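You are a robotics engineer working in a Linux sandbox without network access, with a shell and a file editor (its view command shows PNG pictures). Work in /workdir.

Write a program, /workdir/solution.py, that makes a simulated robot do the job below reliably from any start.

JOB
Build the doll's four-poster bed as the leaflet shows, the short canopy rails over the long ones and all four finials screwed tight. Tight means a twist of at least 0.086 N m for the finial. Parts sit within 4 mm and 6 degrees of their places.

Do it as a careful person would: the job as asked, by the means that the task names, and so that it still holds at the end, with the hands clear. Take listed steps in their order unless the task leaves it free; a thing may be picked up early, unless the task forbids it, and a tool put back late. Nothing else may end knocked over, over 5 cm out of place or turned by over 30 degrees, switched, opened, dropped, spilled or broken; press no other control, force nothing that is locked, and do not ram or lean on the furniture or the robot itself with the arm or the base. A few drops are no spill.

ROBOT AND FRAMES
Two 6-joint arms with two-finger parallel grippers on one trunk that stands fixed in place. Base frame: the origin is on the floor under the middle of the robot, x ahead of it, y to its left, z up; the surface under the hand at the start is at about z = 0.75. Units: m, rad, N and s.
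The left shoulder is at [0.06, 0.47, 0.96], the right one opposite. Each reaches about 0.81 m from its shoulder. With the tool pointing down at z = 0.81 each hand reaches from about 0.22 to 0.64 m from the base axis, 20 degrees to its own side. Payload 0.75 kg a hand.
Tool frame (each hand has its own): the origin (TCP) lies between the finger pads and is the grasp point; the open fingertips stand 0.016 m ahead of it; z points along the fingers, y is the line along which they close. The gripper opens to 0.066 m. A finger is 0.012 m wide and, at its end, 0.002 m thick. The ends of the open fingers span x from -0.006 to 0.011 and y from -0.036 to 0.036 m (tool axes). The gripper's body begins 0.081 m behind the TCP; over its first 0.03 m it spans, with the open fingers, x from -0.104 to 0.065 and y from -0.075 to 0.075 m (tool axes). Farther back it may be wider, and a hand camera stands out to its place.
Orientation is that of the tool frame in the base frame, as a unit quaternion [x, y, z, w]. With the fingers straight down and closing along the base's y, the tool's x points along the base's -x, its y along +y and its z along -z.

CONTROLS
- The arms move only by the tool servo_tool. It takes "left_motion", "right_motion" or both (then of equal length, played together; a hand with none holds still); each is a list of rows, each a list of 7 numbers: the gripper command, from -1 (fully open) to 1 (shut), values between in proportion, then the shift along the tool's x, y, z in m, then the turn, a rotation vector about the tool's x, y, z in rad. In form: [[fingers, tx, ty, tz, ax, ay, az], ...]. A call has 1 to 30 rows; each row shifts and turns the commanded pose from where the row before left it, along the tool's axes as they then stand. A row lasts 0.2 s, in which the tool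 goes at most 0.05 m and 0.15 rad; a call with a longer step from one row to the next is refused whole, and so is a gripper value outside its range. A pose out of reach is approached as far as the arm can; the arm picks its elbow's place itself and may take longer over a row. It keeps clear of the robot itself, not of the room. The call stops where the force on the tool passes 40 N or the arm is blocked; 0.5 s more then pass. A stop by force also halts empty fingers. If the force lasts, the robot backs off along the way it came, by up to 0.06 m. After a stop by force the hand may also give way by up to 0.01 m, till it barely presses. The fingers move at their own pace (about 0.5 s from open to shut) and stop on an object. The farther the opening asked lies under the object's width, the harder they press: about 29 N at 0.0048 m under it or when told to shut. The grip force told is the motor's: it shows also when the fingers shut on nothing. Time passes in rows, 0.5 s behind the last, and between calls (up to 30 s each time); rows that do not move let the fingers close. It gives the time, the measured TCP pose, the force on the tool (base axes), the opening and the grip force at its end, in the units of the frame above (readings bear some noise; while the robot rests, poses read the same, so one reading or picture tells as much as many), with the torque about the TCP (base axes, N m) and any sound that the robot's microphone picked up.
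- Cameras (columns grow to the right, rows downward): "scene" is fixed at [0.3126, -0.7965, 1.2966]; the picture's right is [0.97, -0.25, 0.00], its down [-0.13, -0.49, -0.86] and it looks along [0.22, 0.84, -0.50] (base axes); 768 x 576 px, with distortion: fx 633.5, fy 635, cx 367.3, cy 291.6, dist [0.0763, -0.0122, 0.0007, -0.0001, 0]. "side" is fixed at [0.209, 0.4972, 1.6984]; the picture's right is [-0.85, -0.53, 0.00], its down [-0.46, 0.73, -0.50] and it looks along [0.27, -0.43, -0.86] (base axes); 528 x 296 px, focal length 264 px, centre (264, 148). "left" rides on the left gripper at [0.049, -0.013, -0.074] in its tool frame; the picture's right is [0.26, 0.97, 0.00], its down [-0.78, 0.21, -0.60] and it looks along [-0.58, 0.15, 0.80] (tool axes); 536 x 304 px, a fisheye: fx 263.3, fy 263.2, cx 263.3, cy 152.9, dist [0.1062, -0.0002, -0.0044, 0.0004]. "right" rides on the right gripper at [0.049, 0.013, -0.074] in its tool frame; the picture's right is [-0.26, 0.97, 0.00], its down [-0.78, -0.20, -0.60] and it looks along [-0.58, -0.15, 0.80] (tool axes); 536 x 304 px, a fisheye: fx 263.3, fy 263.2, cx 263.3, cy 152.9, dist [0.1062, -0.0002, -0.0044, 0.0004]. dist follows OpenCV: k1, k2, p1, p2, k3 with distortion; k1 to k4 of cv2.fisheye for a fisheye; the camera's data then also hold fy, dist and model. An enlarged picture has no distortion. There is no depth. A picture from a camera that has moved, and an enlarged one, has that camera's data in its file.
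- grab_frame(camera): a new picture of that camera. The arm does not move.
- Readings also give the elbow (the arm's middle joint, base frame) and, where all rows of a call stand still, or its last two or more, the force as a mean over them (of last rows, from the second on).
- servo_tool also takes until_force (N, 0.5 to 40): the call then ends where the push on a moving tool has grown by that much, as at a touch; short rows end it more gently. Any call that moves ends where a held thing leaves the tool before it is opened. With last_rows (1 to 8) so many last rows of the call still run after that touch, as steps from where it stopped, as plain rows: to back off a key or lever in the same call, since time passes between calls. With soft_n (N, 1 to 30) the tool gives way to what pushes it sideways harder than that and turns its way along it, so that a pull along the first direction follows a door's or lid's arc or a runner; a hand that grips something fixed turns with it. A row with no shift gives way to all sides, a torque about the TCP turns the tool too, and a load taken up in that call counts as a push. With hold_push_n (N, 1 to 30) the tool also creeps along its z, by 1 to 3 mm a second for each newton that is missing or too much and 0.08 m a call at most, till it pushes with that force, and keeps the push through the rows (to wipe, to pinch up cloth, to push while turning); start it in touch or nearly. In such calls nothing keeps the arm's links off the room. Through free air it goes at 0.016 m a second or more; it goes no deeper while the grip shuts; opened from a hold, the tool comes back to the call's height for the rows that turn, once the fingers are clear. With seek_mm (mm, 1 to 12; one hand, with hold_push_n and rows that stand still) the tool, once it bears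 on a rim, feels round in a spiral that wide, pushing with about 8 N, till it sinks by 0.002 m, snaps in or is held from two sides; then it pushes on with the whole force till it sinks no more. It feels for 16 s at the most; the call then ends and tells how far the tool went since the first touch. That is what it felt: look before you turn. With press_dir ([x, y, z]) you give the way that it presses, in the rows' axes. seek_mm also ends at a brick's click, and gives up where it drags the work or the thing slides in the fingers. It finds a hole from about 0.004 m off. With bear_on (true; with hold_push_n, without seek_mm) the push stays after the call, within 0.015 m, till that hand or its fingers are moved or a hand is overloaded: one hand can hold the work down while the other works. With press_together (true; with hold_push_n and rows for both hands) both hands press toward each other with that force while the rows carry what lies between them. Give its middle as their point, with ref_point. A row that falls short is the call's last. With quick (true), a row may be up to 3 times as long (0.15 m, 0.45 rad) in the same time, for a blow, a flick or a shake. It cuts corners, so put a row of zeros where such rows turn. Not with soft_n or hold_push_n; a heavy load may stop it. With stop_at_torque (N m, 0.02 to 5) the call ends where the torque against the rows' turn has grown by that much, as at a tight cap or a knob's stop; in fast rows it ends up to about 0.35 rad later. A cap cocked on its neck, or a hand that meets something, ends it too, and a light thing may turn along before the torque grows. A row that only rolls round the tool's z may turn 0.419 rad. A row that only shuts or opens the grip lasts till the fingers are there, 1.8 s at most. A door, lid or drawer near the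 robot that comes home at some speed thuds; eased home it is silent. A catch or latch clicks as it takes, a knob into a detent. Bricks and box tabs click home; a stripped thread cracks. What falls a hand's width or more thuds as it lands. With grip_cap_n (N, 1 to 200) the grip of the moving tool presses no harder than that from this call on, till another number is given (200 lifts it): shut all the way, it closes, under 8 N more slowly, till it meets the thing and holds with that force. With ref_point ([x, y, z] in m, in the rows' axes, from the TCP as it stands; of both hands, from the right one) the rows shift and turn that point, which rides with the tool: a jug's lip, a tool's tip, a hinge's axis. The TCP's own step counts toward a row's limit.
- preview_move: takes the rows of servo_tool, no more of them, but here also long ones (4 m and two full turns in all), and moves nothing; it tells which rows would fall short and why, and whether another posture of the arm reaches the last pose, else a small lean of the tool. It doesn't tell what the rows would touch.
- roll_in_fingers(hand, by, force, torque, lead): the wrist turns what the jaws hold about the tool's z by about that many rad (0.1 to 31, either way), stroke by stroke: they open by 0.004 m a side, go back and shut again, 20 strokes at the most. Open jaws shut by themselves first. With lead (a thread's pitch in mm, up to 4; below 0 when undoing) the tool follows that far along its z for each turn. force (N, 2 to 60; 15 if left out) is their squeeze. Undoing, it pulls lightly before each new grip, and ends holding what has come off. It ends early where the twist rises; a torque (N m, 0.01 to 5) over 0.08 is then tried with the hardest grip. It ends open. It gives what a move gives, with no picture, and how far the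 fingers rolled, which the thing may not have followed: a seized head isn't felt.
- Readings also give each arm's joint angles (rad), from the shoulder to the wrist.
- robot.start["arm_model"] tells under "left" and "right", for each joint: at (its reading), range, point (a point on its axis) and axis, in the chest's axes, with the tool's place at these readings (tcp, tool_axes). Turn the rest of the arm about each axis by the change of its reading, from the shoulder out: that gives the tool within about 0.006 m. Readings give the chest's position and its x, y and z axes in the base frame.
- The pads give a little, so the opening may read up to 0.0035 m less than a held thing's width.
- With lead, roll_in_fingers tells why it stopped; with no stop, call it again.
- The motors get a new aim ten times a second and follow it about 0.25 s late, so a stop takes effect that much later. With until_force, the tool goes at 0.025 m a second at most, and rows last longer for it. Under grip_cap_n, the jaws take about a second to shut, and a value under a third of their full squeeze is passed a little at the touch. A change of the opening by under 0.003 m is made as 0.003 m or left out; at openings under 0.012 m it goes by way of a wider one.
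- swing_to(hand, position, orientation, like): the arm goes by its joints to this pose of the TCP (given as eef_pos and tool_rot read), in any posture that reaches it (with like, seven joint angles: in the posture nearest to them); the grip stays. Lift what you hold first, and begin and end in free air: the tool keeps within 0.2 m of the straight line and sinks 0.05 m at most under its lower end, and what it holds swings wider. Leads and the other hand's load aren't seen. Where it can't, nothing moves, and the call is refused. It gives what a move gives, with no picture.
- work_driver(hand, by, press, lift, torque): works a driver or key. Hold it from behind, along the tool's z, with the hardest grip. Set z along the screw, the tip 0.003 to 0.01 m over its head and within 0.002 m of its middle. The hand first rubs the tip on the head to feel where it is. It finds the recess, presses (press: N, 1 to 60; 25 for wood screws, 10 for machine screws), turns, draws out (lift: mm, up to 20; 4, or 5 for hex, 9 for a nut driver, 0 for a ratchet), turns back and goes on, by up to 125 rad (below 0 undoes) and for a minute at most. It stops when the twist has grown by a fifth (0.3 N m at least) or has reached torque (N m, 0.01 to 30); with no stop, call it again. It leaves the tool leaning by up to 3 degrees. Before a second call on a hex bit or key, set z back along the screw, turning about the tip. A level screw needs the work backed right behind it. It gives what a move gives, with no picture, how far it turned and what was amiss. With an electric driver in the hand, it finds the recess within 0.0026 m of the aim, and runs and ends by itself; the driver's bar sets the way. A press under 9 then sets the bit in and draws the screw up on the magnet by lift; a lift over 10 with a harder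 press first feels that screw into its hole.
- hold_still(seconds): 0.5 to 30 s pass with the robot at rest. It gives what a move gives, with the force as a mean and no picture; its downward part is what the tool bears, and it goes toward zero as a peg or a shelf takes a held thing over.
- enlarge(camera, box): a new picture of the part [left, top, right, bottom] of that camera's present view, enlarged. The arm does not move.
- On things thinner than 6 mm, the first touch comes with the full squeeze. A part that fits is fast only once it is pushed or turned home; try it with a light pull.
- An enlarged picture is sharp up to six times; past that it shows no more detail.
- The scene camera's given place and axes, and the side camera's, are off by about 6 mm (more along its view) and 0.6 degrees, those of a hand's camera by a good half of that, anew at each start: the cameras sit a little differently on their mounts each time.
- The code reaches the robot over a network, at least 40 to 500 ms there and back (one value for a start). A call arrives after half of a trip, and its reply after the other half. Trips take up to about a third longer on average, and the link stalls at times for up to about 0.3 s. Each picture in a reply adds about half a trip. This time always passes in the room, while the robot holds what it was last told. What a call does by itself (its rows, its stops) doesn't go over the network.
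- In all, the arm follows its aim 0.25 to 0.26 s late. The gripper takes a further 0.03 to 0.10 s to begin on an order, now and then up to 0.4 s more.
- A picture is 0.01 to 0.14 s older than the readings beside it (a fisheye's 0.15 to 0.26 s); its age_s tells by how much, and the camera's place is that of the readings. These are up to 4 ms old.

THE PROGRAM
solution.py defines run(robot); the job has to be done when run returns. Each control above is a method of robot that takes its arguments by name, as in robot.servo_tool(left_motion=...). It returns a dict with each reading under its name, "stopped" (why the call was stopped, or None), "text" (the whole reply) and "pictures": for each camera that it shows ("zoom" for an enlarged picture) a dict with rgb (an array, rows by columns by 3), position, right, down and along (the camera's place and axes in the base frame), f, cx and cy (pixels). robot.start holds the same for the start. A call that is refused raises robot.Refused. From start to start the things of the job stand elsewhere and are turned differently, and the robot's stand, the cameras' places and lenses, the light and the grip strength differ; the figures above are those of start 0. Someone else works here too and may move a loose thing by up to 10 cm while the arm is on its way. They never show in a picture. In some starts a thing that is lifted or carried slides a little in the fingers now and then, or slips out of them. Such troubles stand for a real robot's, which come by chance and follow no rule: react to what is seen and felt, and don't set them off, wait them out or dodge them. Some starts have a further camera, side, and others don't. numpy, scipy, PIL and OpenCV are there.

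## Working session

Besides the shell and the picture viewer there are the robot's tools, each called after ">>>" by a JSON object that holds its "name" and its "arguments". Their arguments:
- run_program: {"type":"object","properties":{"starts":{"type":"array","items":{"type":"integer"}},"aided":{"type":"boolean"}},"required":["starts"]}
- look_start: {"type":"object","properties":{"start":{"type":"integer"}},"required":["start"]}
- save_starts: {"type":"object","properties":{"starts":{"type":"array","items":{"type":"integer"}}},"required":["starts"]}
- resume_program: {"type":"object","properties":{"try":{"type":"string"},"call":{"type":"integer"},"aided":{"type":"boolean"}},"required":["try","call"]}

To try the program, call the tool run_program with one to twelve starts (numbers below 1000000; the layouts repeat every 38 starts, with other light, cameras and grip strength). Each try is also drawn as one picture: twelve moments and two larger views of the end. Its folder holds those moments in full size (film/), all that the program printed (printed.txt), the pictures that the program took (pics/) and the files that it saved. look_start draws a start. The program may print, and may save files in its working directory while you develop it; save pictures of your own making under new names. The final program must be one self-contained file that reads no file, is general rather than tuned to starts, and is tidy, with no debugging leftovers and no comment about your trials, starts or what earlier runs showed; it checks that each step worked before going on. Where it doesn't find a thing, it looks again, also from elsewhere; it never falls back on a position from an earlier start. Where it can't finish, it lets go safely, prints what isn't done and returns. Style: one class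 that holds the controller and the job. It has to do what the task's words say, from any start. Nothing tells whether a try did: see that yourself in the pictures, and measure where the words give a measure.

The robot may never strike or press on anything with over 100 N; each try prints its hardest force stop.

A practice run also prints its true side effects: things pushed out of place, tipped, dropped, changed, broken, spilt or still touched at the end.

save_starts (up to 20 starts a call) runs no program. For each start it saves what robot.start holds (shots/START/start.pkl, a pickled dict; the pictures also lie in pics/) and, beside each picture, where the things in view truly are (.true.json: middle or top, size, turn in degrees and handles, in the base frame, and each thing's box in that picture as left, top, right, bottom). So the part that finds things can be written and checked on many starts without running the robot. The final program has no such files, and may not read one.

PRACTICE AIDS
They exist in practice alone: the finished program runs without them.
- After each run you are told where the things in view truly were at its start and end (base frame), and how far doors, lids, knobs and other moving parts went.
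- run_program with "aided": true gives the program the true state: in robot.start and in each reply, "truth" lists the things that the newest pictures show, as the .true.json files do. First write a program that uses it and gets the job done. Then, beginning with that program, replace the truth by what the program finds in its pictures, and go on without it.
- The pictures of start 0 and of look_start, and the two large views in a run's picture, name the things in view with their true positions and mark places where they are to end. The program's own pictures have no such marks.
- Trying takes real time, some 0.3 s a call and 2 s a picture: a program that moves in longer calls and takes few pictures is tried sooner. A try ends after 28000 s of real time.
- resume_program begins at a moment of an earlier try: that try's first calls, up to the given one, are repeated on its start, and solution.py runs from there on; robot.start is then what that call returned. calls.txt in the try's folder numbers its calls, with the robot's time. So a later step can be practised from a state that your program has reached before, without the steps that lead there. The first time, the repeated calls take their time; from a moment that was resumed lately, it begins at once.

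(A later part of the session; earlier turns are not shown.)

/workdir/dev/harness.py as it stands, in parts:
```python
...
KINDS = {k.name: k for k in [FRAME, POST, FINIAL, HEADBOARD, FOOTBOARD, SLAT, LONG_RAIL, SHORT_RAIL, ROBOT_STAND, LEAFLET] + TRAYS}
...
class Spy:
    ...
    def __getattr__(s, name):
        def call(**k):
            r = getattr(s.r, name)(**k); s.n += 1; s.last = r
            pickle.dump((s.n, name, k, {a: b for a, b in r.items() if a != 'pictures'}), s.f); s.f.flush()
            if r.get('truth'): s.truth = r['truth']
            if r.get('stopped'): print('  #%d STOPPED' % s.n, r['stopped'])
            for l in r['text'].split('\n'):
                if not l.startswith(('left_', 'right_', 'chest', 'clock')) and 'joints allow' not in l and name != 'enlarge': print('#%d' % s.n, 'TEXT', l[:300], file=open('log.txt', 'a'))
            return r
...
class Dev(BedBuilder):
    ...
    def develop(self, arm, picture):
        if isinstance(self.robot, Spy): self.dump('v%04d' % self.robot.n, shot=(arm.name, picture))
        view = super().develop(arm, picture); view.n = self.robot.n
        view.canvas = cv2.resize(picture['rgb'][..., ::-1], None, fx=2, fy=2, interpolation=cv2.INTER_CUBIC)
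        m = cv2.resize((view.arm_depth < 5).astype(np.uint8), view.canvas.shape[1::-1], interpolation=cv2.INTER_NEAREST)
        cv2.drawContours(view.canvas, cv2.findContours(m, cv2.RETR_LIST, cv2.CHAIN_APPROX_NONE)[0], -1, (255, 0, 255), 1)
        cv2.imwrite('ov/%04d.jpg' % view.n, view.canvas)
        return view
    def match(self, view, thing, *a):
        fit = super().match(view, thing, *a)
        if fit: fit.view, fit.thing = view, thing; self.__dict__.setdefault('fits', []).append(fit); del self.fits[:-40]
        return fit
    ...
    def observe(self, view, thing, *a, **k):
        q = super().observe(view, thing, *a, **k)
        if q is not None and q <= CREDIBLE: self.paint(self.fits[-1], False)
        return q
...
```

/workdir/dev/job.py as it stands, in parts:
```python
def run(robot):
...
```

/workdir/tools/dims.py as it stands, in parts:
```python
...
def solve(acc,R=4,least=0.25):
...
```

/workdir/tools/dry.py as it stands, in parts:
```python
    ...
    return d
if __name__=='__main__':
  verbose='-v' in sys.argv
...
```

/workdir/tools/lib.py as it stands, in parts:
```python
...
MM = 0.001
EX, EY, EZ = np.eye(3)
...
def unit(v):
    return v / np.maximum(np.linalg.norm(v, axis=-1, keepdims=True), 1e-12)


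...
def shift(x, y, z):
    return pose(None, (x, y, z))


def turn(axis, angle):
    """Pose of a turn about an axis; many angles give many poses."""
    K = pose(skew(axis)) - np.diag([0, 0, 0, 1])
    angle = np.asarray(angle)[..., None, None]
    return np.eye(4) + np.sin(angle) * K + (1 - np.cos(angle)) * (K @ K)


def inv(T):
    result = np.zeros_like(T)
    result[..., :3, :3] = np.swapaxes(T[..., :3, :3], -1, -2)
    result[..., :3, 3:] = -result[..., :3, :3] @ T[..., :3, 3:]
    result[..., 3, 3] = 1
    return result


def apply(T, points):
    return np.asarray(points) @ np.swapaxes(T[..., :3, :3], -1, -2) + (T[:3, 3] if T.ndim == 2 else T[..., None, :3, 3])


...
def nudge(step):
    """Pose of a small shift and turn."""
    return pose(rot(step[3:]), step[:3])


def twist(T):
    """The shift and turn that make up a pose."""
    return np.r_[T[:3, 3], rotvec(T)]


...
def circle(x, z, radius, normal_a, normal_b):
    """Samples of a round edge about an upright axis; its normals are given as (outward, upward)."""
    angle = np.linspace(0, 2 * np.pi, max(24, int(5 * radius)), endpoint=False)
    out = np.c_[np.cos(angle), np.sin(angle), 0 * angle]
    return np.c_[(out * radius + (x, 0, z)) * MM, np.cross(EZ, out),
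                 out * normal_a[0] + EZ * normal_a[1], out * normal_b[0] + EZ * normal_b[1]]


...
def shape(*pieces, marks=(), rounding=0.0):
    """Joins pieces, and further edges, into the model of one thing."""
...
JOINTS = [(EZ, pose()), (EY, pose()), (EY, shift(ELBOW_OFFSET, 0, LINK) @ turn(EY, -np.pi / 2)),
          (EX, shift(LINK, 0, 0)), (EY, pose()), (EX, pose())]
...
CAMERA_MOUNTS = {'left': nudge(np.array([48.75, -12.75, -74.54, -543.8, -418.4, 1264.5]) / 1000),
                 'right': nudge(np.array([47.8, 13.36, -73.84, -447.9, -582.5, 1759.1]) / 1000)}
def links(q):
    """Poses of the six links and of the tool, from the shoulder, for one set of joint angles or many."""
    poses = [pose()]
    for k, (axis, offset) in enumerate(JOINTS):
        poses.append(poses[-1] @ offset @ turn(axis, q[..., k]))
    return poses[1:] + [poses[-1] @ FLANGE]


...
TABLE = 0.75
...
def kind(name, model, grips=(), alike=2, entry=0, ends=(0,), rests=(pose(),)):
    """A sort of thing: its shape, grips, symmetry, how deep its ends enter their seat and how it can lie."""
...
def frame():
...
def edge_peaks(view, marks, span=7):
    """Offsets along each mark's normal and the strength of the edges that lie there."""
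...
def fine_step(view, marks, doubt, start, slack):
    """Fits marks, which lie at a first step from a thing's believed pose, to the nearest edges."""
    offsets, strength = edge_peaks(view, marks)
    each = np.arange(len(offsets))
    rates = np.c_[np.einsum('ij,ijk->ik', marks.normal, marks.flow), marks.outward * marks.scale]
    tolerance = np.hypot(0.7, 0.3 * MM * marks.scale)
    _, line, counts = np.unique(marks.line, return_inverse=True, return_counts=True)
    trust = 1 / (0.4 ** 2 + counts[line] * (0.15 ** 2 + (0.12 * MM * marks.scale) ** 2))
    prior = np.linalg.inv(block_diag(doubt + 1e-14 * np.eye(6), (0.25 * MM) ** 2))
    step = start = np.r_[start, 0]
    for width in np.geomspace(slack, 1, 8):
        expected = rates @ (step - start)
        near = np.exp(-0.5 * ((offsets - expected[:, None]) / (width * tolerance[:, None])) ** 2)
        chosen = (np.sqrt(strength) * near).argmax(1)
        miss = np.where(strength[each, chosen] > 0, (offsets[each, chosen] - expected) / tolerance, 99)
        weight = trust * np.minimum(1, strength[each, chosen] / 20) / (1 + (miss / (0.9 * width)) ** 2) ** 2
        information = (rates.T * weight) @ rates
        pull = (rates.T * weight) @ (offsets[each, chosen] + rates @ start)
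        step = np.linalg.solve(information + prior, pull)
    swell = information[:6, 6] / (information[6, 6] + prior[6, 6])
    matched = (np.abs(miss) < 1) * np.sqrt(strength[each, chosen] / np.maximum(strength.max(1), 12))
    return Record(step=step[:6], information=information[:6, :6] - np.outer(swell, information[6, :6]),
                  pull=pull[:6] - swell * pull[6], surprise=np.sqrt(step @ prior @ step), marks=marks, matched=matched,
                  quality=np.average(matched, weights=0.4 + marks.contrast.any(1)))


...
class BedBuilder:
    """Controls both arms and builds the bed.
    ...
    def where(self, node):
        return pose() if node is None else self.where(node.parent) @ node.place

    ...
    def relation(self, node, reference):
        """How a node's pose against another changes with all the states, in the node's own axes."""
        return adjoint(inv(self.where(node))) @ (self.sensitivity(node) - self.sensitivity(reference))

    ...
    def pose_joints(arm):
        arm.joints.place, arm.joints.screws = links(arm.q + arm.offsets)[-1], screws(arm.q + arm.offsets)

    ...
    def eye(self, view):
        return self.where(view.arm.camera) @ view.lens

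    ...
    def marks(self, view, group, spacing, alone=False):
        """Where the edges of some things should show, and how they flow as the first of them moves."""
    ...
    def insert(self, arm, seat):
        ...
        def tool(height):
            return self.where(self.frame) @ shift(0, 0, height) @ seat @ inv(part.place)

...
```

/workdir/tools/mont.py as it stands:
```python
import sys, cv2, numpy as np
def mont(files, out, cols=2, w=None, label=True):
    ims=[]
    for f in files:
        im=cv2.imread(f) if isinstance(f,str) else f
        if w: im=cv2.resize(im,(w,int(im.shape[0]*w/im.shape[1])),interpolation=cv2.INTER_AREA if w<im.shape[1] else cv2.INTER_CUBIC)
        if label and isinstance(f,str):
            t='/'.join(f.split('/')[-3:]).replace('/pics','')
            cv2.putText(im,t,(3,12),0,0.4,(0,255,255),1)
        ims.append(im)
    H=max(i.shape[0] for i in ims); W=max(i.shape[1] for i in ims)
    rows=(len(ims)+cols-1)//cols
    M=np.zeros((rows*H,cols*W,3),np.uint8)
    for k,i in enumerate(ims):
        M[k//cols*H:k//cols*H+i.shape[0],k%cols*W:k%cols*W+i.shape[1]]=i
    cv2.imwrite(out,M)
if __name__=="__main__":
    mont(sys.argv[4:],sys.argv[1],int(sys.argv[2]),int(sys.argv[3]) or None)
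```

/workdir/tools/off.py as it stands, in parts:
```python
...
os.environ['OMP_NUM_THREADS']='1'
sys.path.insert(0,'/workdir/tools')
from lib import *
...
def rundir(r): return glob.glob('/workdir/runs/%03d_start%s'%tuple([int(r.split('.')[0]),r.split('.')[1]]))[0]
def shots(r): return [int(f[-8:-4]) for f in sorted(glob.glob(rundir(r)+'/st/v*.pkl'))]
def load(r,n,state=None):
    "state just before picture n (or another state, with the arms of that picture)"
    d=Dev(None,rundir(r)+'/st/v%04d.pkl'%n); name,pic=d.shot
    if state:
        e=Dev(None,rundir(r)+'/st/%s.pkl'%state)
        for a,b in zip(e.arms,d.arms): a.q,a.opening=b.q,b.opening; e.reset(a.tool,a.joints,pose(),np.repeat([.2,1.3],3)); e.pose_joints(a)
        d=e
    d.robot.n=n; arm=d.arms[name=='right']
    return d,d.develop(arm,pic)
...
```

View /workdir/tmp/a.png

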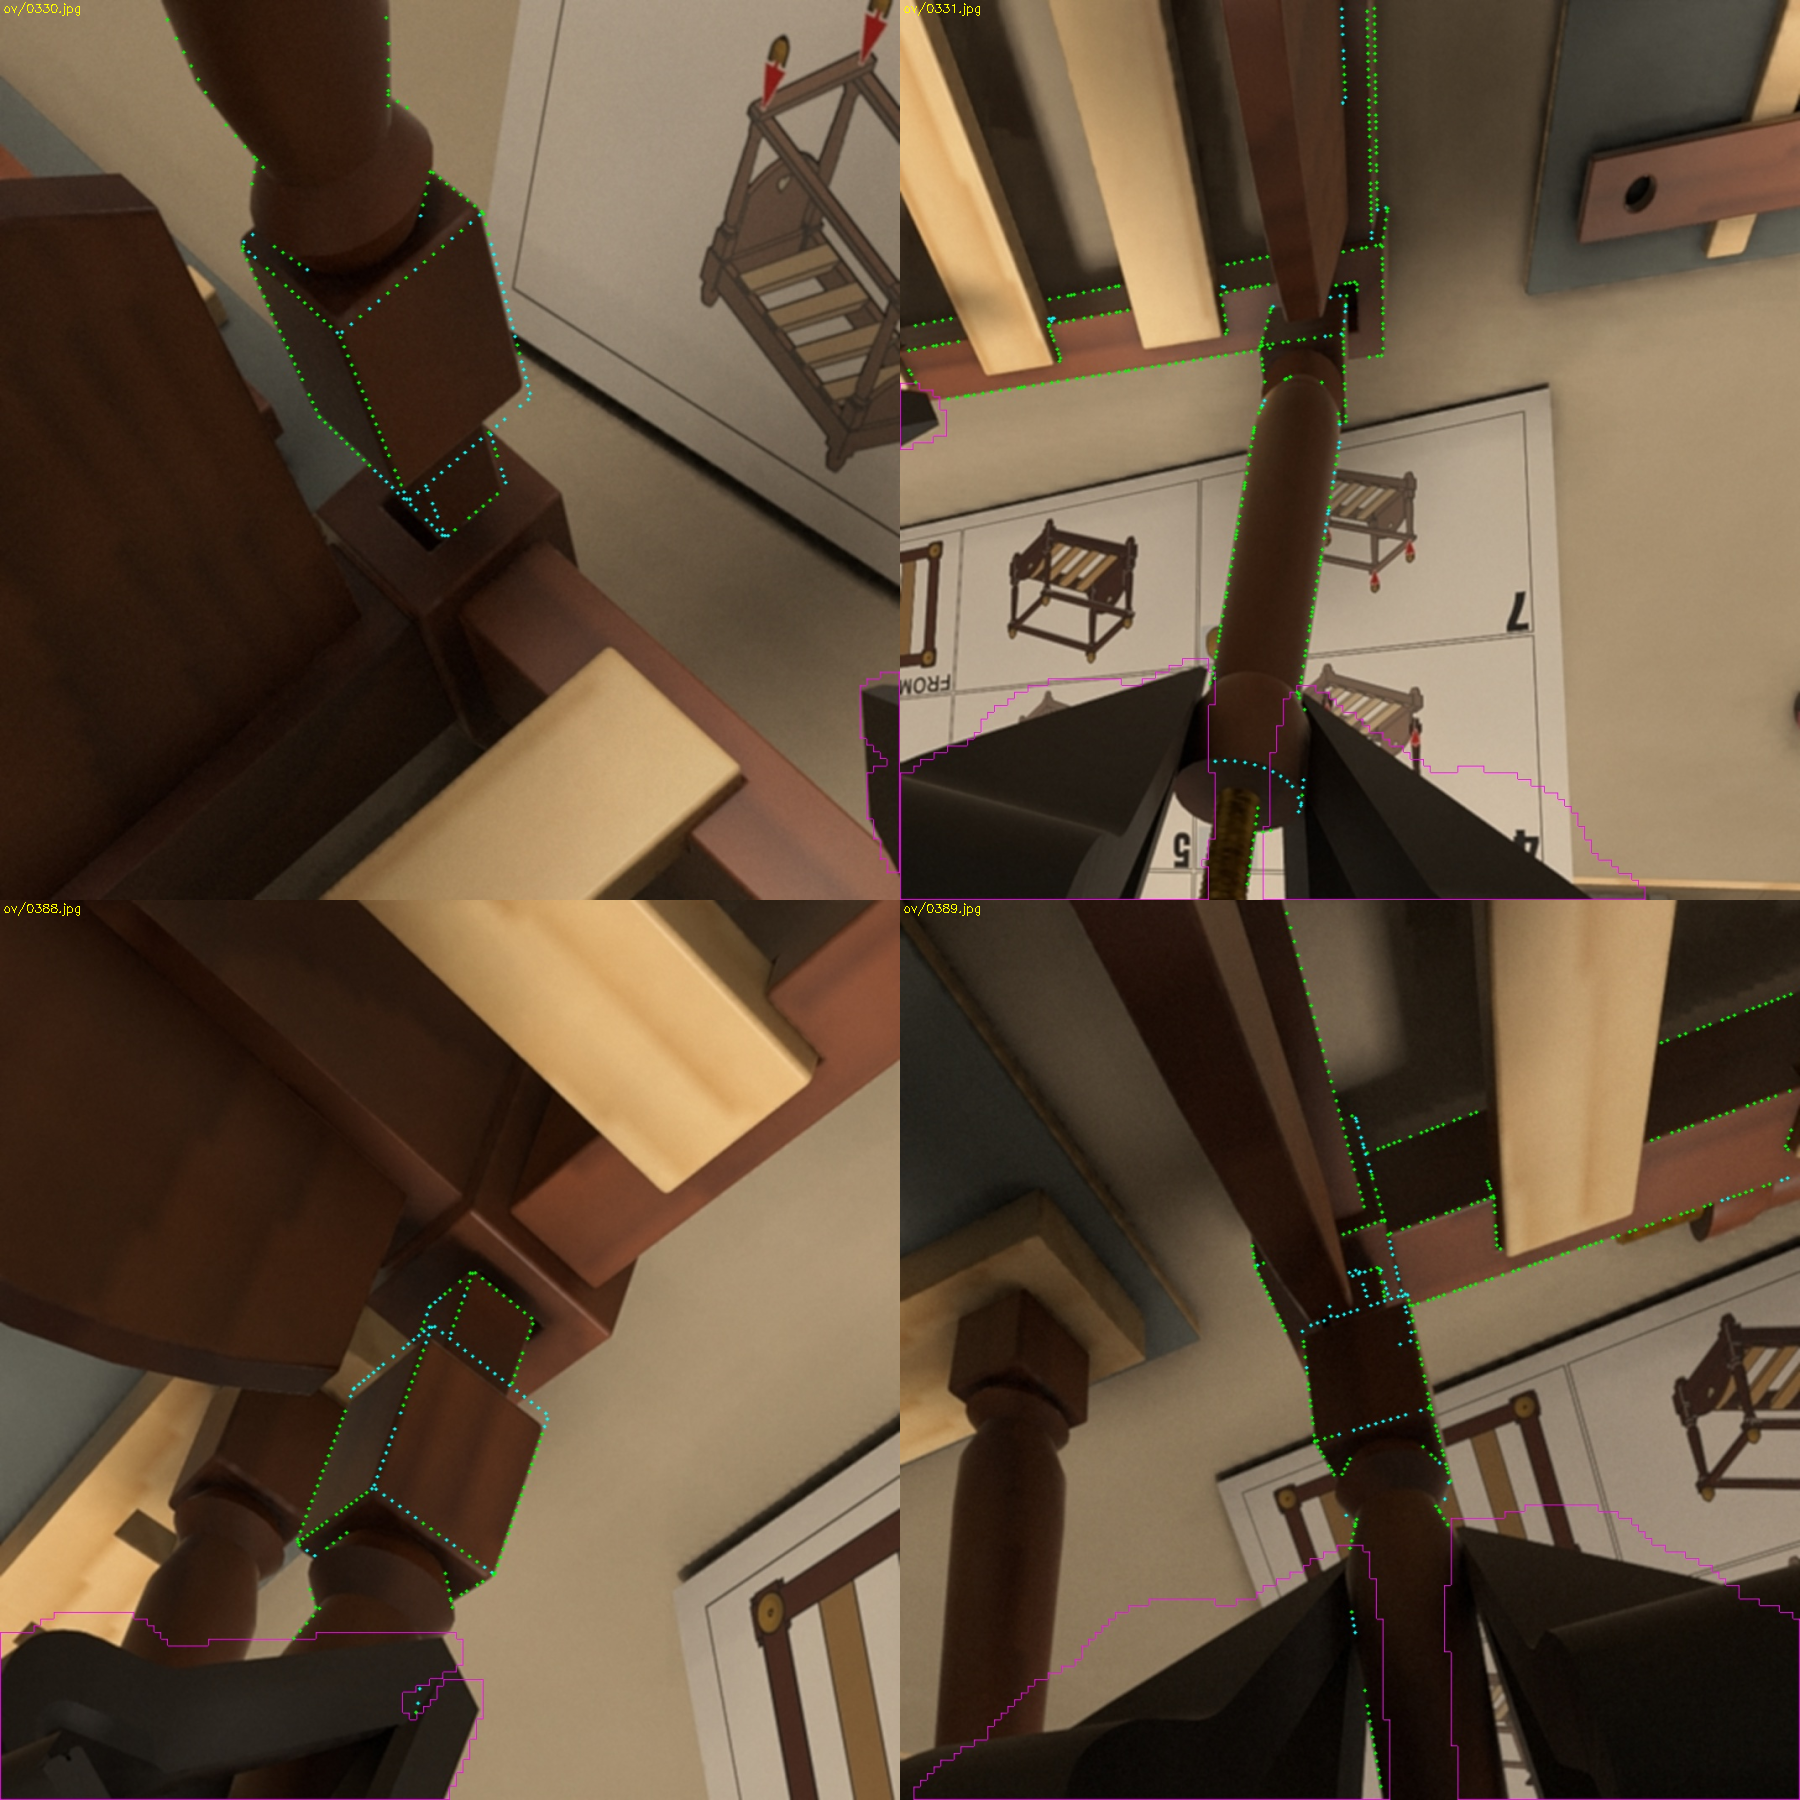

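```bash
cd /workdir && cat > tools/ba.py <<'EOF'
# bundle adjustment of arm errors and model dimensions over recorded runs: ba.py run.start[:lastcall] ...
import sys; sys.path.insert(0,'/workdir/tools')
from off import *
import re, scipy.sparse as sp, scipy.sparse.linalg as sl
from collections import defaultdict
Dev.say=lambda *a:0; Dev.paint=lambda *a:0
class Vars:
    def __init__(s): s.i={}; s.x=np.zeros(0); s.sd=np.zeros(0)
    def get(s,key,sd):
        if key not in s.i: s.i[key]=np.arange(len(s.x),len(s.x)+len(sd)); s.x=np.r_[s.x,np.zeros(len(sd))]; s.sd=np.r_[s.sd,np.array(sd)*1e-3]
        return s.i[key]
V=Vars(); MODELS={}
def params(k):
    if k.name in MODELS: return MODELS[k.name]
    M=k.model; L={}; nE,nF=len(M.edges),len(M.flanks)
    for l in np.unique(M.lines):
        i=np.flatnonzero(M.lines==l)
        if i[0]<nE:
            e=M.edges[i]
            if np.linalg.norm(e[:,3:6].mean(0))<.5:
                c=e[:,:3].mean(0); L[l]=('c',V.get((k.name,'circle r,z',*(np.r_[abs(c[0]),np.linalg.norm(e[0,:3]-c),c[2]]*1e3).round(1)),[1,1]),c,i)
            else:
                ids=np.concatenate([V.get((k.name,'face',*(n.round(2)+0),round(n@e[0,:3]*1e3,1)),[1]) for n in (e[0,6:9],e[0,9:])])
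                L[l]=('e',ids,np.linalg.inv([e[0,6:9],e[0,9:],e[0,3:6]])[:,:2],i)
        else:
            j=(i-nE)%nF; f=M.flanks[j]; h=(f[-1,0]-f[0,0])/max(len(f)-1,1)/2 or 5e-4; z0,z1=f[0,0]-h,f[-1,0]+h
            L[l]=('f',V.get((k.name,'flank',*(np.r_[z0,f[0,1]-h*f[0,2],z1,f[-1,1]+h*f[0,2]]*1e3).round(1)),[1,1]),(z0,z1),j)
    MODELS[k.name]=(L,M.edges.copy(),M.flanks.copy()); return MODELS[k.name]
def disp(e,P):
    if e[0]=='e': return np.broadcast_to(e[2],(len(P),3,2))
    if e[0]=='c': return np.dstack([unit((P-e[2])*(1,1,0)),np.tile(EZ,(len(P),1))])
    s=((P[:,2]-e[2][0])/(e[2][1]-e[2][0]))[:,None]; o=unit(P*(1,1,0)); return np.dstack([o*(1-s),o*s])
def remodel():
    for name,(L,E,F) in MODELS.items():
        M=KINDS[name].model
        for e in L.values():
            x=V.x[e[1]]
            if e[0]=='f':
                s=(F[e[3],0]-e[2][0])/(e[2][1]-e[2][0]); M.flanks[e[3],1]=F[e[3],1]+(1-s)*x[0]+s*x[1]; M.flanks[e[3],2]=F[e[3],2]+(x[1]-x[0])/(e[2][1]-e[2][0])
            else: M.edges[e[3],:3]=E[e[3],:3]+disp(e,E[e[3],:3])@x
def torque(q):
    *P,tool=links(q); coms=[(1,apply(P[1],[.02,0,.2]),.8),(2,apply(P[2],[.17,0,0]),.75),(5,apply(tool,[0,0,-.115]),.75)]
    return np.array([sum(m*9.81*np.cross(c-P[j][:3,3],-EZ)@(P[j][:3,:3]@JOINTS[j][0]) for k,c,m in coms if k>=j) for j in range(6)])
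def features(a):
    t=torque(a.q); return np.array([t,np.tanh((a.aim-a.q)/.003),a.q-[0,.4,1.3,0,1.1,0],np.tanh(t/.1)])
FSD=float(os.environ.get('FSD',3)); TSD=float(os.environ.get('TSD',1))
def gather(specs):
    pics=[]; init={}
    for spec in specs:
        r,_,last=spec.partition(':'); last=int(last or 99999); seen=defaultdict(set); ev=[]
        for l in open(rundir(r)+'/log.txt'):
            m=re.match(r'#(\d+) +(see|REJ) \w \D+(\d+) n',l)
            if m: seen[int(m[1])].add(int(m[3]))
            m=re.match(r'#(\d+) (down|home|stuck|seen|touch)',l)
            if m: ev.append(int(m[1]))
        visit={}
        for n in shots(r):
            if n>last or not seen[n]: continue
            d=Dev(None,rundir(r)+'/st/v%04d.pkl'%n); arm=d.arms[d.shot[0]=='right']; v=BedBuilder.develop(d,arm,d.shot[1])
            ts=[d.nodes[k] for k in sorted(seen[n]) if 'tray' not in d.nodes[k].kind.name]
            if not ts or np.abs(d.frame.place[:3,3]).max()<.1: continue
            for t in ts: BedBuilder.observe(d,v,t)
            keys={}
            for t in d.things:
                if 'tray' in t.kind.name: continue
                if t.parent in d.trays: t.place,t.parent=d.where(t),None
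                p=t.parent and t.parent.number
                if visit.get(t.number,(-1,))[0]!=p: visit[t.number]=(p,n)
                if t in ts or t is d.frame:
                    keys[t.number]=(r,t.number,visit[t.number],sum(e<n for e in ev) if p or t is d.frame else 0); init[keys[t.number]]=t.place.copy()
            for a in d.arms: init[r,a.name]=(a.offsets.copy(),twist(shift(*-a.shoulder)@a.base.place),twist(inv(CAMERA_MOUNTS[a.name])@a.camera.place))
            d.covariance=np.zeros((len(d.covariance),0)); d.__dict__.pop('fits',0)
            pics.append(Record(r=r,n=n,d=d,arm=arm,ts=ts,keys=keys,depth=v.arm_depth,lens=v.lens))
    for (r,name,*more),x in init.items():
        if not more:
            for key,sd,val in zip(('q','base','cam'),((30,)*6,(6,6,2,7,7,2),(6,)*6),x): i=V.get((r,name,key),sd); V.x[i]=val
    return pics,init
def setup(p,init):
    d=p.d; cols=[]
    for a in d.arms:
        i,b,c=(V.i[p.r,a.name,k] for k in ('q','base','cam')); t=V.get((p.r,a.name,'tool',*a.q.round(3)),np.repeat([.2,1.3],3)*TSD)
        F=features(a); fs=[V.get((p.r,a.name,'feat',k),[FSD]*6) for k in range(len(F))]
        a.offsets=V.x[i]+sum(V.x[f]*x for f,x in zip(fs,F)); a.base.place=shift(*a.shoulder)@nudge(V.x[b]); a.camera.place=CAMERA_MOUNTS[a.name]@nudge(V.x[c]); a.tool.place=nudge(V.x[t]); d.pose_joints(a)
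        cols+=[(a.joints,i,1),(a.base,b,1),(a.camera,c,1),(a.tool,t,1)]+[(a.joints,f,x) for f,x in zip(fs,F)]
    for k,key in p.keys.items():
        t=d.nodes[k]
        if t is d.frame:
            T=init[key]; T=shift(*T[:2,3],TABLE)@turn(EZ,np.arctan2(T[1,0],T[0,0])); i=V.get(key,(9,9,.05,.3,.3,50))
        else: T=init[key]; i=V.get(key,(9,9,9,100,100,100))
        t.place=T@nudge(V.x[i]); cols.append((t,i,1))
    pic=d.shot[1]; im=cv2.GaussianBlur(pic['rgb'].astype(np.float32),(0,0),.7)
    fi=V.get((p.r,p.arm.name,'f'),[3])
    return Record(arm=p.arm,lens=p.lens,f=pic['f']*(1+V.x[fi][0]),image=im,centre=np.array([pic['cx'],pic['cy']])-.5,size=np.array(im.shape[1::-1]),arm_depth=p.depth),cols,fi
def iterate(pics,init,width):
    I,J,H,G=[],[],[],[]; stat=defaultdict(list)
    for p in pics:
        v,cols,fi=setup(p,init); d=p.d
        for t in p.ts:
            L=params(t.kind)[0]; m=d.marks(v,[t],5)
            if len(m.pixel)<25: continue
            o,s=edge_peaks(v,m,12); each=np.arange(len(o)); tol=np.hypot(.7,.3*MM*m.scale)*width
            ch=(np.sqrt(s)*np.exp(-.5*(o/tol[:,None])**2)).argmax(1); res=o[each,ch]; st=s[each,ch]
            _,line,cnt=np.unique(m.line,return_inverse=True,return_counts=True)
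            w=np.minimum(1,st/20)/(1+(res/tol/.9)**2)**2/(.4**2+cnt[line]*(.15**2+(.08*MM*m.scale)**2))
            g=np.einsum('ij,ijk->ik',m.normal,m.flow); R=d.relation(t,p.arm.camera); P=apply(inv(d.where(t))@d.eye(v),m.point)
            mid=np.unique(np.concatenate([e[1] for e in L.values()])); A=np.zeros((len(o),len(mid)))
            for l in np.unique(m.line):
                k=np.flatnonzero(m.line==l); e=L[l%1000]; A[k[:,None],np.searchsorted(mid,e[1])]=np.einsum('ij,ijk->ik',g[k,:3],disp(e,P[k]))
            use=[(R[:,n.states]*x,i) for n,i,x in cols if np.abs(R[:,n.states]).max()>1e-9]
            A=np.c_[A,g@np.hstack([u[0] for u in use]),((m.pixel-v.centre)*m.normal).sum(1)]; ids=np.concatenate([mid]+[u[1] for u in use]+[fi])
            I.append(np.repeat(ids,len(ids)).astype(np.int32)); J.append(np.tile(ids,len(ids)).astype(np.int32)); H.append(((A.T*w)@A).ravel()); G.append((ids,(A.T*w)@res))
            strong=s.max(1)>25
            if strong.any(): stat[t.kind.name].append((np.median(np.abs(res/m.scale)[strong])*1e3,p.r,p.n))
    N=len(V.x); Hs=sp.coo_matrix((np.concatenate(H),(np.concatenate(I),np.concatenate(J))),(N,N)).tocsc()+sp.diags(1/V.sd**2); b=-V.x/V.sd**2
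    for ids,g in G: b[ids]+=g
    lu=sl.splu(Hs.tocsc(),permc_spec='MMD_AT_PLUS_A',diag_pivot_thresh=0); V.x+=lu.solve(b)*1.3; remodel()
    print('w',width,{k:round(float(np.median([x[0] for x in s])),3) for k,s in stat.items()},flush=True); return lu,stat
if __name__=='__main__':
    np.set_printoptions(precision=2)
    pics,init=gather(sys.argv[1:]); print(len(pics),'pictures')
    for w in (5,4,3,3,2,2,1.5,1.5,1,1,1): lu,stat=iterate(pics,init,w)
    def sd(i): E=np.zeros((len(V.x),len(i))); E[i,np.arange(len(i))]=1; return np.sqrt(np.diag(lu.solve(E)[i]))*1e3
    out=open('/workdir/tmp/ba.txt','w')
    for key,i in sorted(V.i.items(),key=lambda e:str(e[0][:2])):
        if key[0] in KINDS and sd(i).min()<.6 or key[1] in ('left','right') and key[2]!='tool': print(*['%g'%k if not isinstance(k,str) else k for k in key],V.x[i]*1e3,sd(i).round(1),file=out)
    T=np.array([V.x[i] for k,i in V.i.items() if k[2]=='tool'])*1e3; T=T[np.abs(T).max(1)>1e-6]; print('tool rms',np.sqrt((T**2).mean(0)),len(T))
    print({k:[(round(float(a),2),b,c) for a,b,c in sorted(s)[-3:]] for k,s in stat.items()})
    for p in pics:
        v,_,_=setup(p,init); im=cv2.resize(p.d.shot[1]['rgb'][...,::-1],None,fx=2,fy=2,interpolation=cv2.INTER_CUBIC); im=(255*(im/255)**.7).astype(np.uint8)
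        for t in p.ts:
            for u in p.d.marks(v,[t],5).pixel: cv2.circle(im,tuple(np.rint(((u+.5)*2-.5)*4).astype(int)),4,(0,255,0),-1,cv2.LINE_AA,2)
        os.makedirs('ba',exist_ok=True); cv2.imwrite('ba/%s_%d.jpg'%(p.r,p.n),im)
EOF
time python3 tools/ba.py 11.0:500 11.9; grep -E "left|right" tmp/ba.txt
```

```text
399 pictures
w 5 {'frame': 0.561, 'slat': 0.309, 'short rail': 1.238, 'long rail': 0.321, 'headboard': 0.578, 'footboard': 0.457, 'post': 0.626}
w 4 {'frame': 0.147, 'slat': 0.152, 'short rail': 0.281, 'long rail': 0.195, 'headboard': 0.249, 'footboard': 0.294, 'post': 0.29}
w 3 {'frame': 0.092, 'slat': 0.133, 'short rail': 0.22, 'long rail': 0.162, 'headboard': 0.204, 'footboard': 0.27, 'post': 0.27}
w 3 {'frame': 0.079, 'slat': 0.124, 'short rail': 0.204, 'long rail': 0.144, 'headboard': 0.168, 'footboard': 0.229, 'post': 0.224}
w 2 {'frame': 0.077, 'slat': 0.12, 'short rail': 0.195, 'long rail': 0.136, 'headboard': 0.14, 'footboard': 0.199, 'post': 0.208}
w 2 {'frame': 0.074, 'slat': 0.107, 'short rail': 0.208, 'long rail': 0.127, 'headboard': 0.135, 'footboard': 0.191, 'post': 0.175}
w 1.5 {'frame': 0.071, 'slat': 0.102, 'short rail': 0.189, 'long rail': 0.129, 'headboard': 0.136, 'footboard': 0.193, 'post': 0.179}
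w 1.5 {'frame': 0.068, 'slat': 0.093, 'short rail': 0.181, 'long rail': 0.133, 'headboard': 0.141, 'footboard': 0.155, 'post': 0.17}
w 1 {'frame': 0.067, 'slat': 0.089, 'short rail': 0.209, 'long rail': 0.132, 'headboard': 0.136, 'footboard': 0.203, 'post': 0.168}
w 1 {'frame': 0.065, 'slat': 0.079, 'short rail': 0.173, 'long rail': 0.136, 'headboard': 0.123, 'footboard': 0.202, 'post': 0.159}
w 1 {'frame': 0.063, 'slat': 0.078, 'short rail': 0.176, 'long rail': 0.138, 'headboard': 0.132, 'footboard': 0.187, 'post': 0.16}
tool rms [0.1  0.13 0.13 0.68 0.63 0.5 ] 285
{'frame': [(1.01, '11.0', 58), (1.7, '11.0', 41), (2.2, '11.0', 38)], 'slat': [(1.65, '11.0', 138), (1.75, '11.0', 36), (1.89, '11.9', 212)], 'short rail': [(0.74, '11.0', 64), (1.03, '11.0', 38), (1.52, '11.0', 64)], 'long rail': [(0.55, '11.9', 36), (0.66, '11.0', 478), (0.66, '11.0', 67)], 'headboard': [(0.34, '11.0', 53), (0.35, '11.0', 49), (0.37, '11.0', 44)], 'footboard': [(1.0, '11.0', 44), (1.37, '11.0', 275), (1.38, '11.0', 299)], 'post': [(1.05, '11.0', 49), (1.21, '11.0', 350), (1.26, '11.0', 395)]}
11.0 left q [  5.83   8.51   0.13 -44.67  24.76 -30.8 ] [4.5 3.8 3.5 0.3 0.4 5.6]
11.0 left base [ 4.83 -2.45  0.08 -4.81 -6.3   0.03] [2.  2.  0.5 0.8 0.7 2. ]
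11.0 left cam [ 1.41 -1.89  0.03 -4.47 -2.54 -2.96] [0.3 0.1 0.2 0.3 3.4 4.5]
11.0 left feat 0 [ 0.   -0.14  0.24  1.55  1.41 -0.  ] [3.  0.3 0.5 2.  2.2 3. ]
11.0 left feat 1 [ 0.18 -0.1   0.03  0.29  0.62 -0.06] [0.1 0.1 0.1 0.3 0.2 0.4]
11.0 left feat 2 [-1.2  -1.25 -1.21 -0.01 -0.18 -0.26] [0.5 1.3 0.5 0.6 0.5 0.2]
11.0 left feat 3 [ 0.    0.09  0.   -0.49 -1.11 -0.  ] [3.  3.  3.  0.6 0.5 3. ]
11.0 left f [-0.75] [0.5]
11.0 right q [  0.18   6.98   4.8  -19.55   9.31   1.52] [4.5 3.7 3.6 0.2 0.4 5.6]
11.0 right base [-3.65 -4.48  1.08 -2.61 -8.74  0.  ] [2.3 2.  0.5 0.8 0.8 2. ]
11.0 right cam [-0.54  2.06 -2.11  3.75  2.51  2.04] [0.3 0.1 0.1 0.3 3.3 4.5]
11.0 right feat 0 [ 0.    0.06 -0.76 -2.09 -1.15 -0.  ] [3.  0.3 0.5 1.6 1.5 3. ]
11.0 right feat 1 [0.1  0.1  0.09 0.41 0.02 0.04] [0.1 0.1 0.1 0.3 0.2 0.4]
11.0 right feat 2 [ 0.19 -0.97 -0.21 -0.15 -0.78 -0.17] [0.5 1.3 0.6 0.4 0.5 0.2]
11.0 right feat 3 [ 0.    0.07  0.05  0.57  0.25 -0.  ] [3.  3.  3.  0.6 0.5 3. ]
11.0 right f [-0.64] [0.3]
11.9 left q [-24.6   -5.92  -1.1   78.67   3.    22.34] [4.5 3.5 3.4 0.2 0.4 5.5]
11.9 left base [-1.81 -0.63  0.16  5.29  6.52 -0.11] [2.2 1.9 0.5 0.6 0.6 2. ]
11.9 left cam [ 4.13 -0.68  2.39 -2.72  0.72  2.16] [0.3 0.1 0.2 0.3 3.3 4.4]
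11.9 left feat 0 [ 0.    0.29 -0.67 -0.68 -0.68 -0.  ] [3.  0.3 0.5 1.8 1.7 3. ]
11.9 left feat 1 [-0.13  0.03 -0.07 -0.2  -0.26  0.12] [0.1 0.1 0.1 0.3 0.2 0.3]
11.9 left feat 2 [-0.43 -1.97  0.3  -0.93  0.9  -0.09] [0.4 1.2 0.5 0.7 0.5 0.2]
11.9 left feat 3 [ 0.   -0.06 -0.01 -0.29  0.34 -0.  ] [3.  3.  3.  0.5 0.5 3. ]
11.9 left f [0.55] [0.3]
11.9 right q [  9.72   1.87   2.46 -23.66  15.32  38.28] [4.5 2.2 3.7 0.2 0.4 5.6]
11.9 right base [ 3.58  3.23  0.21 -2.43 -5.    0.04] [2.2 1.9 0.5 0.7 0.6 2. ]
11.9 right cam [-2.83 -0.84 -8.45  1.04 -3.15 -1.41] [0.3 0.1 0.1 0.3 3.3 4.5]
11.9 right feat 0 [ 0.    0.02  0.3  -0.81 -0.59 -0.  ] [3.  0.3 0.6 1.9 2.1 3. ]
11.9 right feat 1 [ 0.06  0.   -0.11 -0.28  0.55 -0.05] [0.1 0.1 0.1 0.3 0.3 0.4]
11.9 right feat 2 [-0.34 -1.23 -1.03  0.32 -0.97  0.03] [0.4 1.7 0.5 0.6 0.5 0.2]
11.9 right feat 3 [ 0.    0.92  0.02  1.15  0.49 -0.  ] [3.  0.8 3.  0.7 0.5 3. ]
11.9 right f [-0.23] [0.3]
real	2m36.117s
user	2m30.360s
sys	0m3.571s
```

```bash
cd /workdir && grep -vE "left|right" tmp/ba.txt | tr -s ' ' | sed 's/ face//' | awk '{k=$1; if ($1=="long"||$1=="short") {$2=""}; $1=""; if (k!=p) printf "\n%s:", k; p=k; printf "%s;", $0}' | tr -s ' ' | sed 's/\[ /[/g; s/ \]/]/g'; cd tmp/off/ba; python3 /workdir/tools/mont.py /workdir/tmp/a.png 2 900 11.0_330.jpg 11.0_388.jpg 11.0_275.jpg 11.0_315.jpg
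```

```text
footboard: 0 0 -1 -13 [0.59] [0.3]; 0 1 0 62 [-0.59] [0.4]; 0 0.59 0.8 71.4 [0.79] [0.4]; 0 0.52 0.86 70.1 [0.27] [0.3]; 0 0.43 0.9 69.1 [0.2] [0.3]; 0 0.32 0.95 68.4 [0.28] [0.3]; 0 0.2 0.98 68 [-0.02] [0.3]; 0 0.07 1 67.8 [-0.07] [0.3]; 0 -0.07 1 67.8 [-0.12] [0.3]; 0 -0.2 0.98 68 [-0.14] [0.3]; 0 -0.32 0.95 68.4 [-0.11] [0.3]; 0 -0.43 0.9 69.1 [-0.02] [0.3]; 0 -0.52 0.86 70.1 [0.21] [0.3]; 0 -0.59 0.8 71.4 [0.41] [0.3]; 0 -1 0 62 [-0.09] [0.4]; 0 0 -1 0 [0.24] [0.3]; 0 1 0 40 [-0.15] [0.4]; 0 0 1 13 [-0.42] [0.3]; 0 -1 0 40 [-0.24] [0.4];
frame: 0 -1 0 93 [-0.13] [0.2]; 0 0 -1 -24 [0.03] [0.4]; 0 0 1 60 [-0.15] [0.4]; 0 -1 0 88 [-0.05] [0.2]; 0 0 -1 -28 [-0.33] [0.4]; 0 0 1 56 [-0.05] [0.4]; 0 1 0 -85.8 [0.21] [0.2]; 0 1 0 -82.1 [-0.] [0.2]; 0 -1 0 74.2 [0.06] [0.2]; 0 1 0 -72 [0.02] [0.2]; 0 0 1 50 [-0.17] [0.4]; 0 1 0 -67 [-0.07] [0.2]; 0 1 0 -40.3 [0.04] [0.2]; 0 -1 0 -40.3 [0.09] [0.2]; 0 -1 0 -67 [0.] [0.2]; 0 -1 0 -72 [0.02] [0.2]; 0 1 0 74.2 [0.12] [0.2]; 0 -1 0 -82.1 [0.15] [0.2]; 0 -1 0 -85.8 [-0.] [0.2]; 0 1 0 88 [-0.12] [0.2]; 0 1 0 93 [-0.12] [0.2]; -1 0 0 148 [-0.09] [0.2]; 1 0 0 -122 [-0.06] [0.2]; -1 0 0 -122 [-0.04] [0.2]; 1 0 0 148 [-0.12] [0.2]; -1 0 0 145 [0.06] [0.2]; 1 0 0 -125 [0.05] [0.2]; -1 0 0 -125 [0.16] [0.2]; 1 0 0 145 [0.08] [0.2]; 1 0 0 -139.3 [0.19] [0.2]; -1 0 0 130.7 [0.14] [0.2]; 1 0 0 -100.5 [0.1] [0.2]; -1 0 0 73.5 [-0.13] [0.2]; 1 0 0 -42.5 [0.12] [0.2]; -1 0 0 15.5 [0.06] [0.2]; 1 0 0 15.5 [-0.02] [0.2]; -1 0 0 -42.5 [0.14] [0.2]; 1 0 0 73.5 [0.03] [0.2]; -1 0 0 -100.5 [0.11] [0.2]; 1 0 0 130.7 [0.14] [0.2]; -1 0 0 -139.3 [0.19] [0.2]; 1 0 0 -140.8 [0.1] [0.2]; -1 0 0 129.2 [0.16] [0.2]; 1 0 0 129.2 [0.11] [0.2]; -1 0 0 -140.8 [0.17] [0.2];
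headboard: 0 0 -1 -13 [1.94] [0.4]; 0 1 0 62 [-0.1] [0.4]; 0 0.59 0.8 101.2 [0.93] [0.3]; 0 0.52 0.86 101.7 [0.63] [0.3]; 0 0.43 0.9 102.6 [0.44] [0.3]; 0 0.32 0.95 103.5 [0.36] [0.3]; 0 0.2 0.98 104.3 [0.35] [0.3]; 0 0.07 1 104.8 [0.19] [0.3]; 0 -0.07 1 104.8 [0.17] [0.3]; 0 -0.2 0.98 104.3 [0.11] [0.3]; 0 -0.32 0.95 103.5 [0.27] [0.3]; 0 -0.43 0.9 102.6 [0.38] [0.3]; 0 -0.52 0.86 101.7 [0.66] [0.3]; 0 -0.59 0.8 101.2 [0.75] [0.4]; 0 -1 0 62 [-0.3] [0.4]; 0 0 -1 0 [1.08] [0.4]; 0 1 0 40 [-0.21] [0.4]; 0 0 1 13 [-1.54] [0.4]; 0 -1 0 40 [0.21] [0.4];
long: circle r,z 135 3.4 8 [0.02 -0.17] [0. 0.6]; 0 -1 0 9 [0.09] [0.1]; 0 0 -1 0 [0.] [0.6]; 0 0 1 8 [-0.03] [0.6]; 0 1 0 9 [-0.07] [0.1]; -1 0 0 149 [-0.04] [0.1]; 1 0 0 149 [-0.17] [0.1];
post: circle r,z 0 8.5 167 [0.58 -1.71] [0. 0.3]; circle r,z 0 2.2 189 [-0.25 -0.12] [0. 0.3]; 0 -1 0 10 [-0.02] [0.]; 0 0 -1 -15 [-2.06] [0.3]; 0 0 1 41 [0.81] [0.3]; 0 -1 0 5.5 [-0.17] [0.]; 0 0 -1 0 [0.23] [0.3]; 0 1 0 5.5 [-0.08] [0.]; 0 1 0 10 [-0.09] [0.]; -1 0 0 5.5 [-0.18] [0.]; 1 0 0 5.5 [-0.04] [0.]; -1 0 0 10 [-0.16] [0.]; 1 0 0 10 [-0.15] [0.]; flank 41 7 47 10 [-0.52 0.] [0.2 0.2]; flank 47 10 52 6.8 [-0.17 0.22] [0.2 0.2]; flank 52 6.8 59 9 [0.18 -0.2] [0.1 0.1]; flank 59 9 67 9.7 [0.26 0.18] [0. 0.]; flank 67 9.7 148 6.6 [0.16 0.29] [0. 0.]; flank 148 6.6 153 8.5 [0.3 0.39] [0.1 0.1]; flank 153 8.5 167 8.5 [0.23 0.4] [0. 0.]; flank 167 2.9 188 2.9 [-0.01 0.02] [0. 0.];
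short: circle r,z 80 3.5 8 [-0.18 -0.01] [0.1 0.6]; 0 -1 0 9 [0.04] [0.1]; 0 0 -1 0 [0.02] [0.6]; 0 0 1 8 [0.02] [0.6]; 0 1 0 9 [0.03] [0.1]; -1 0 0 94 [-0.33] [0.1]; 1 0 0 94 [-0.16] [0.1];
```

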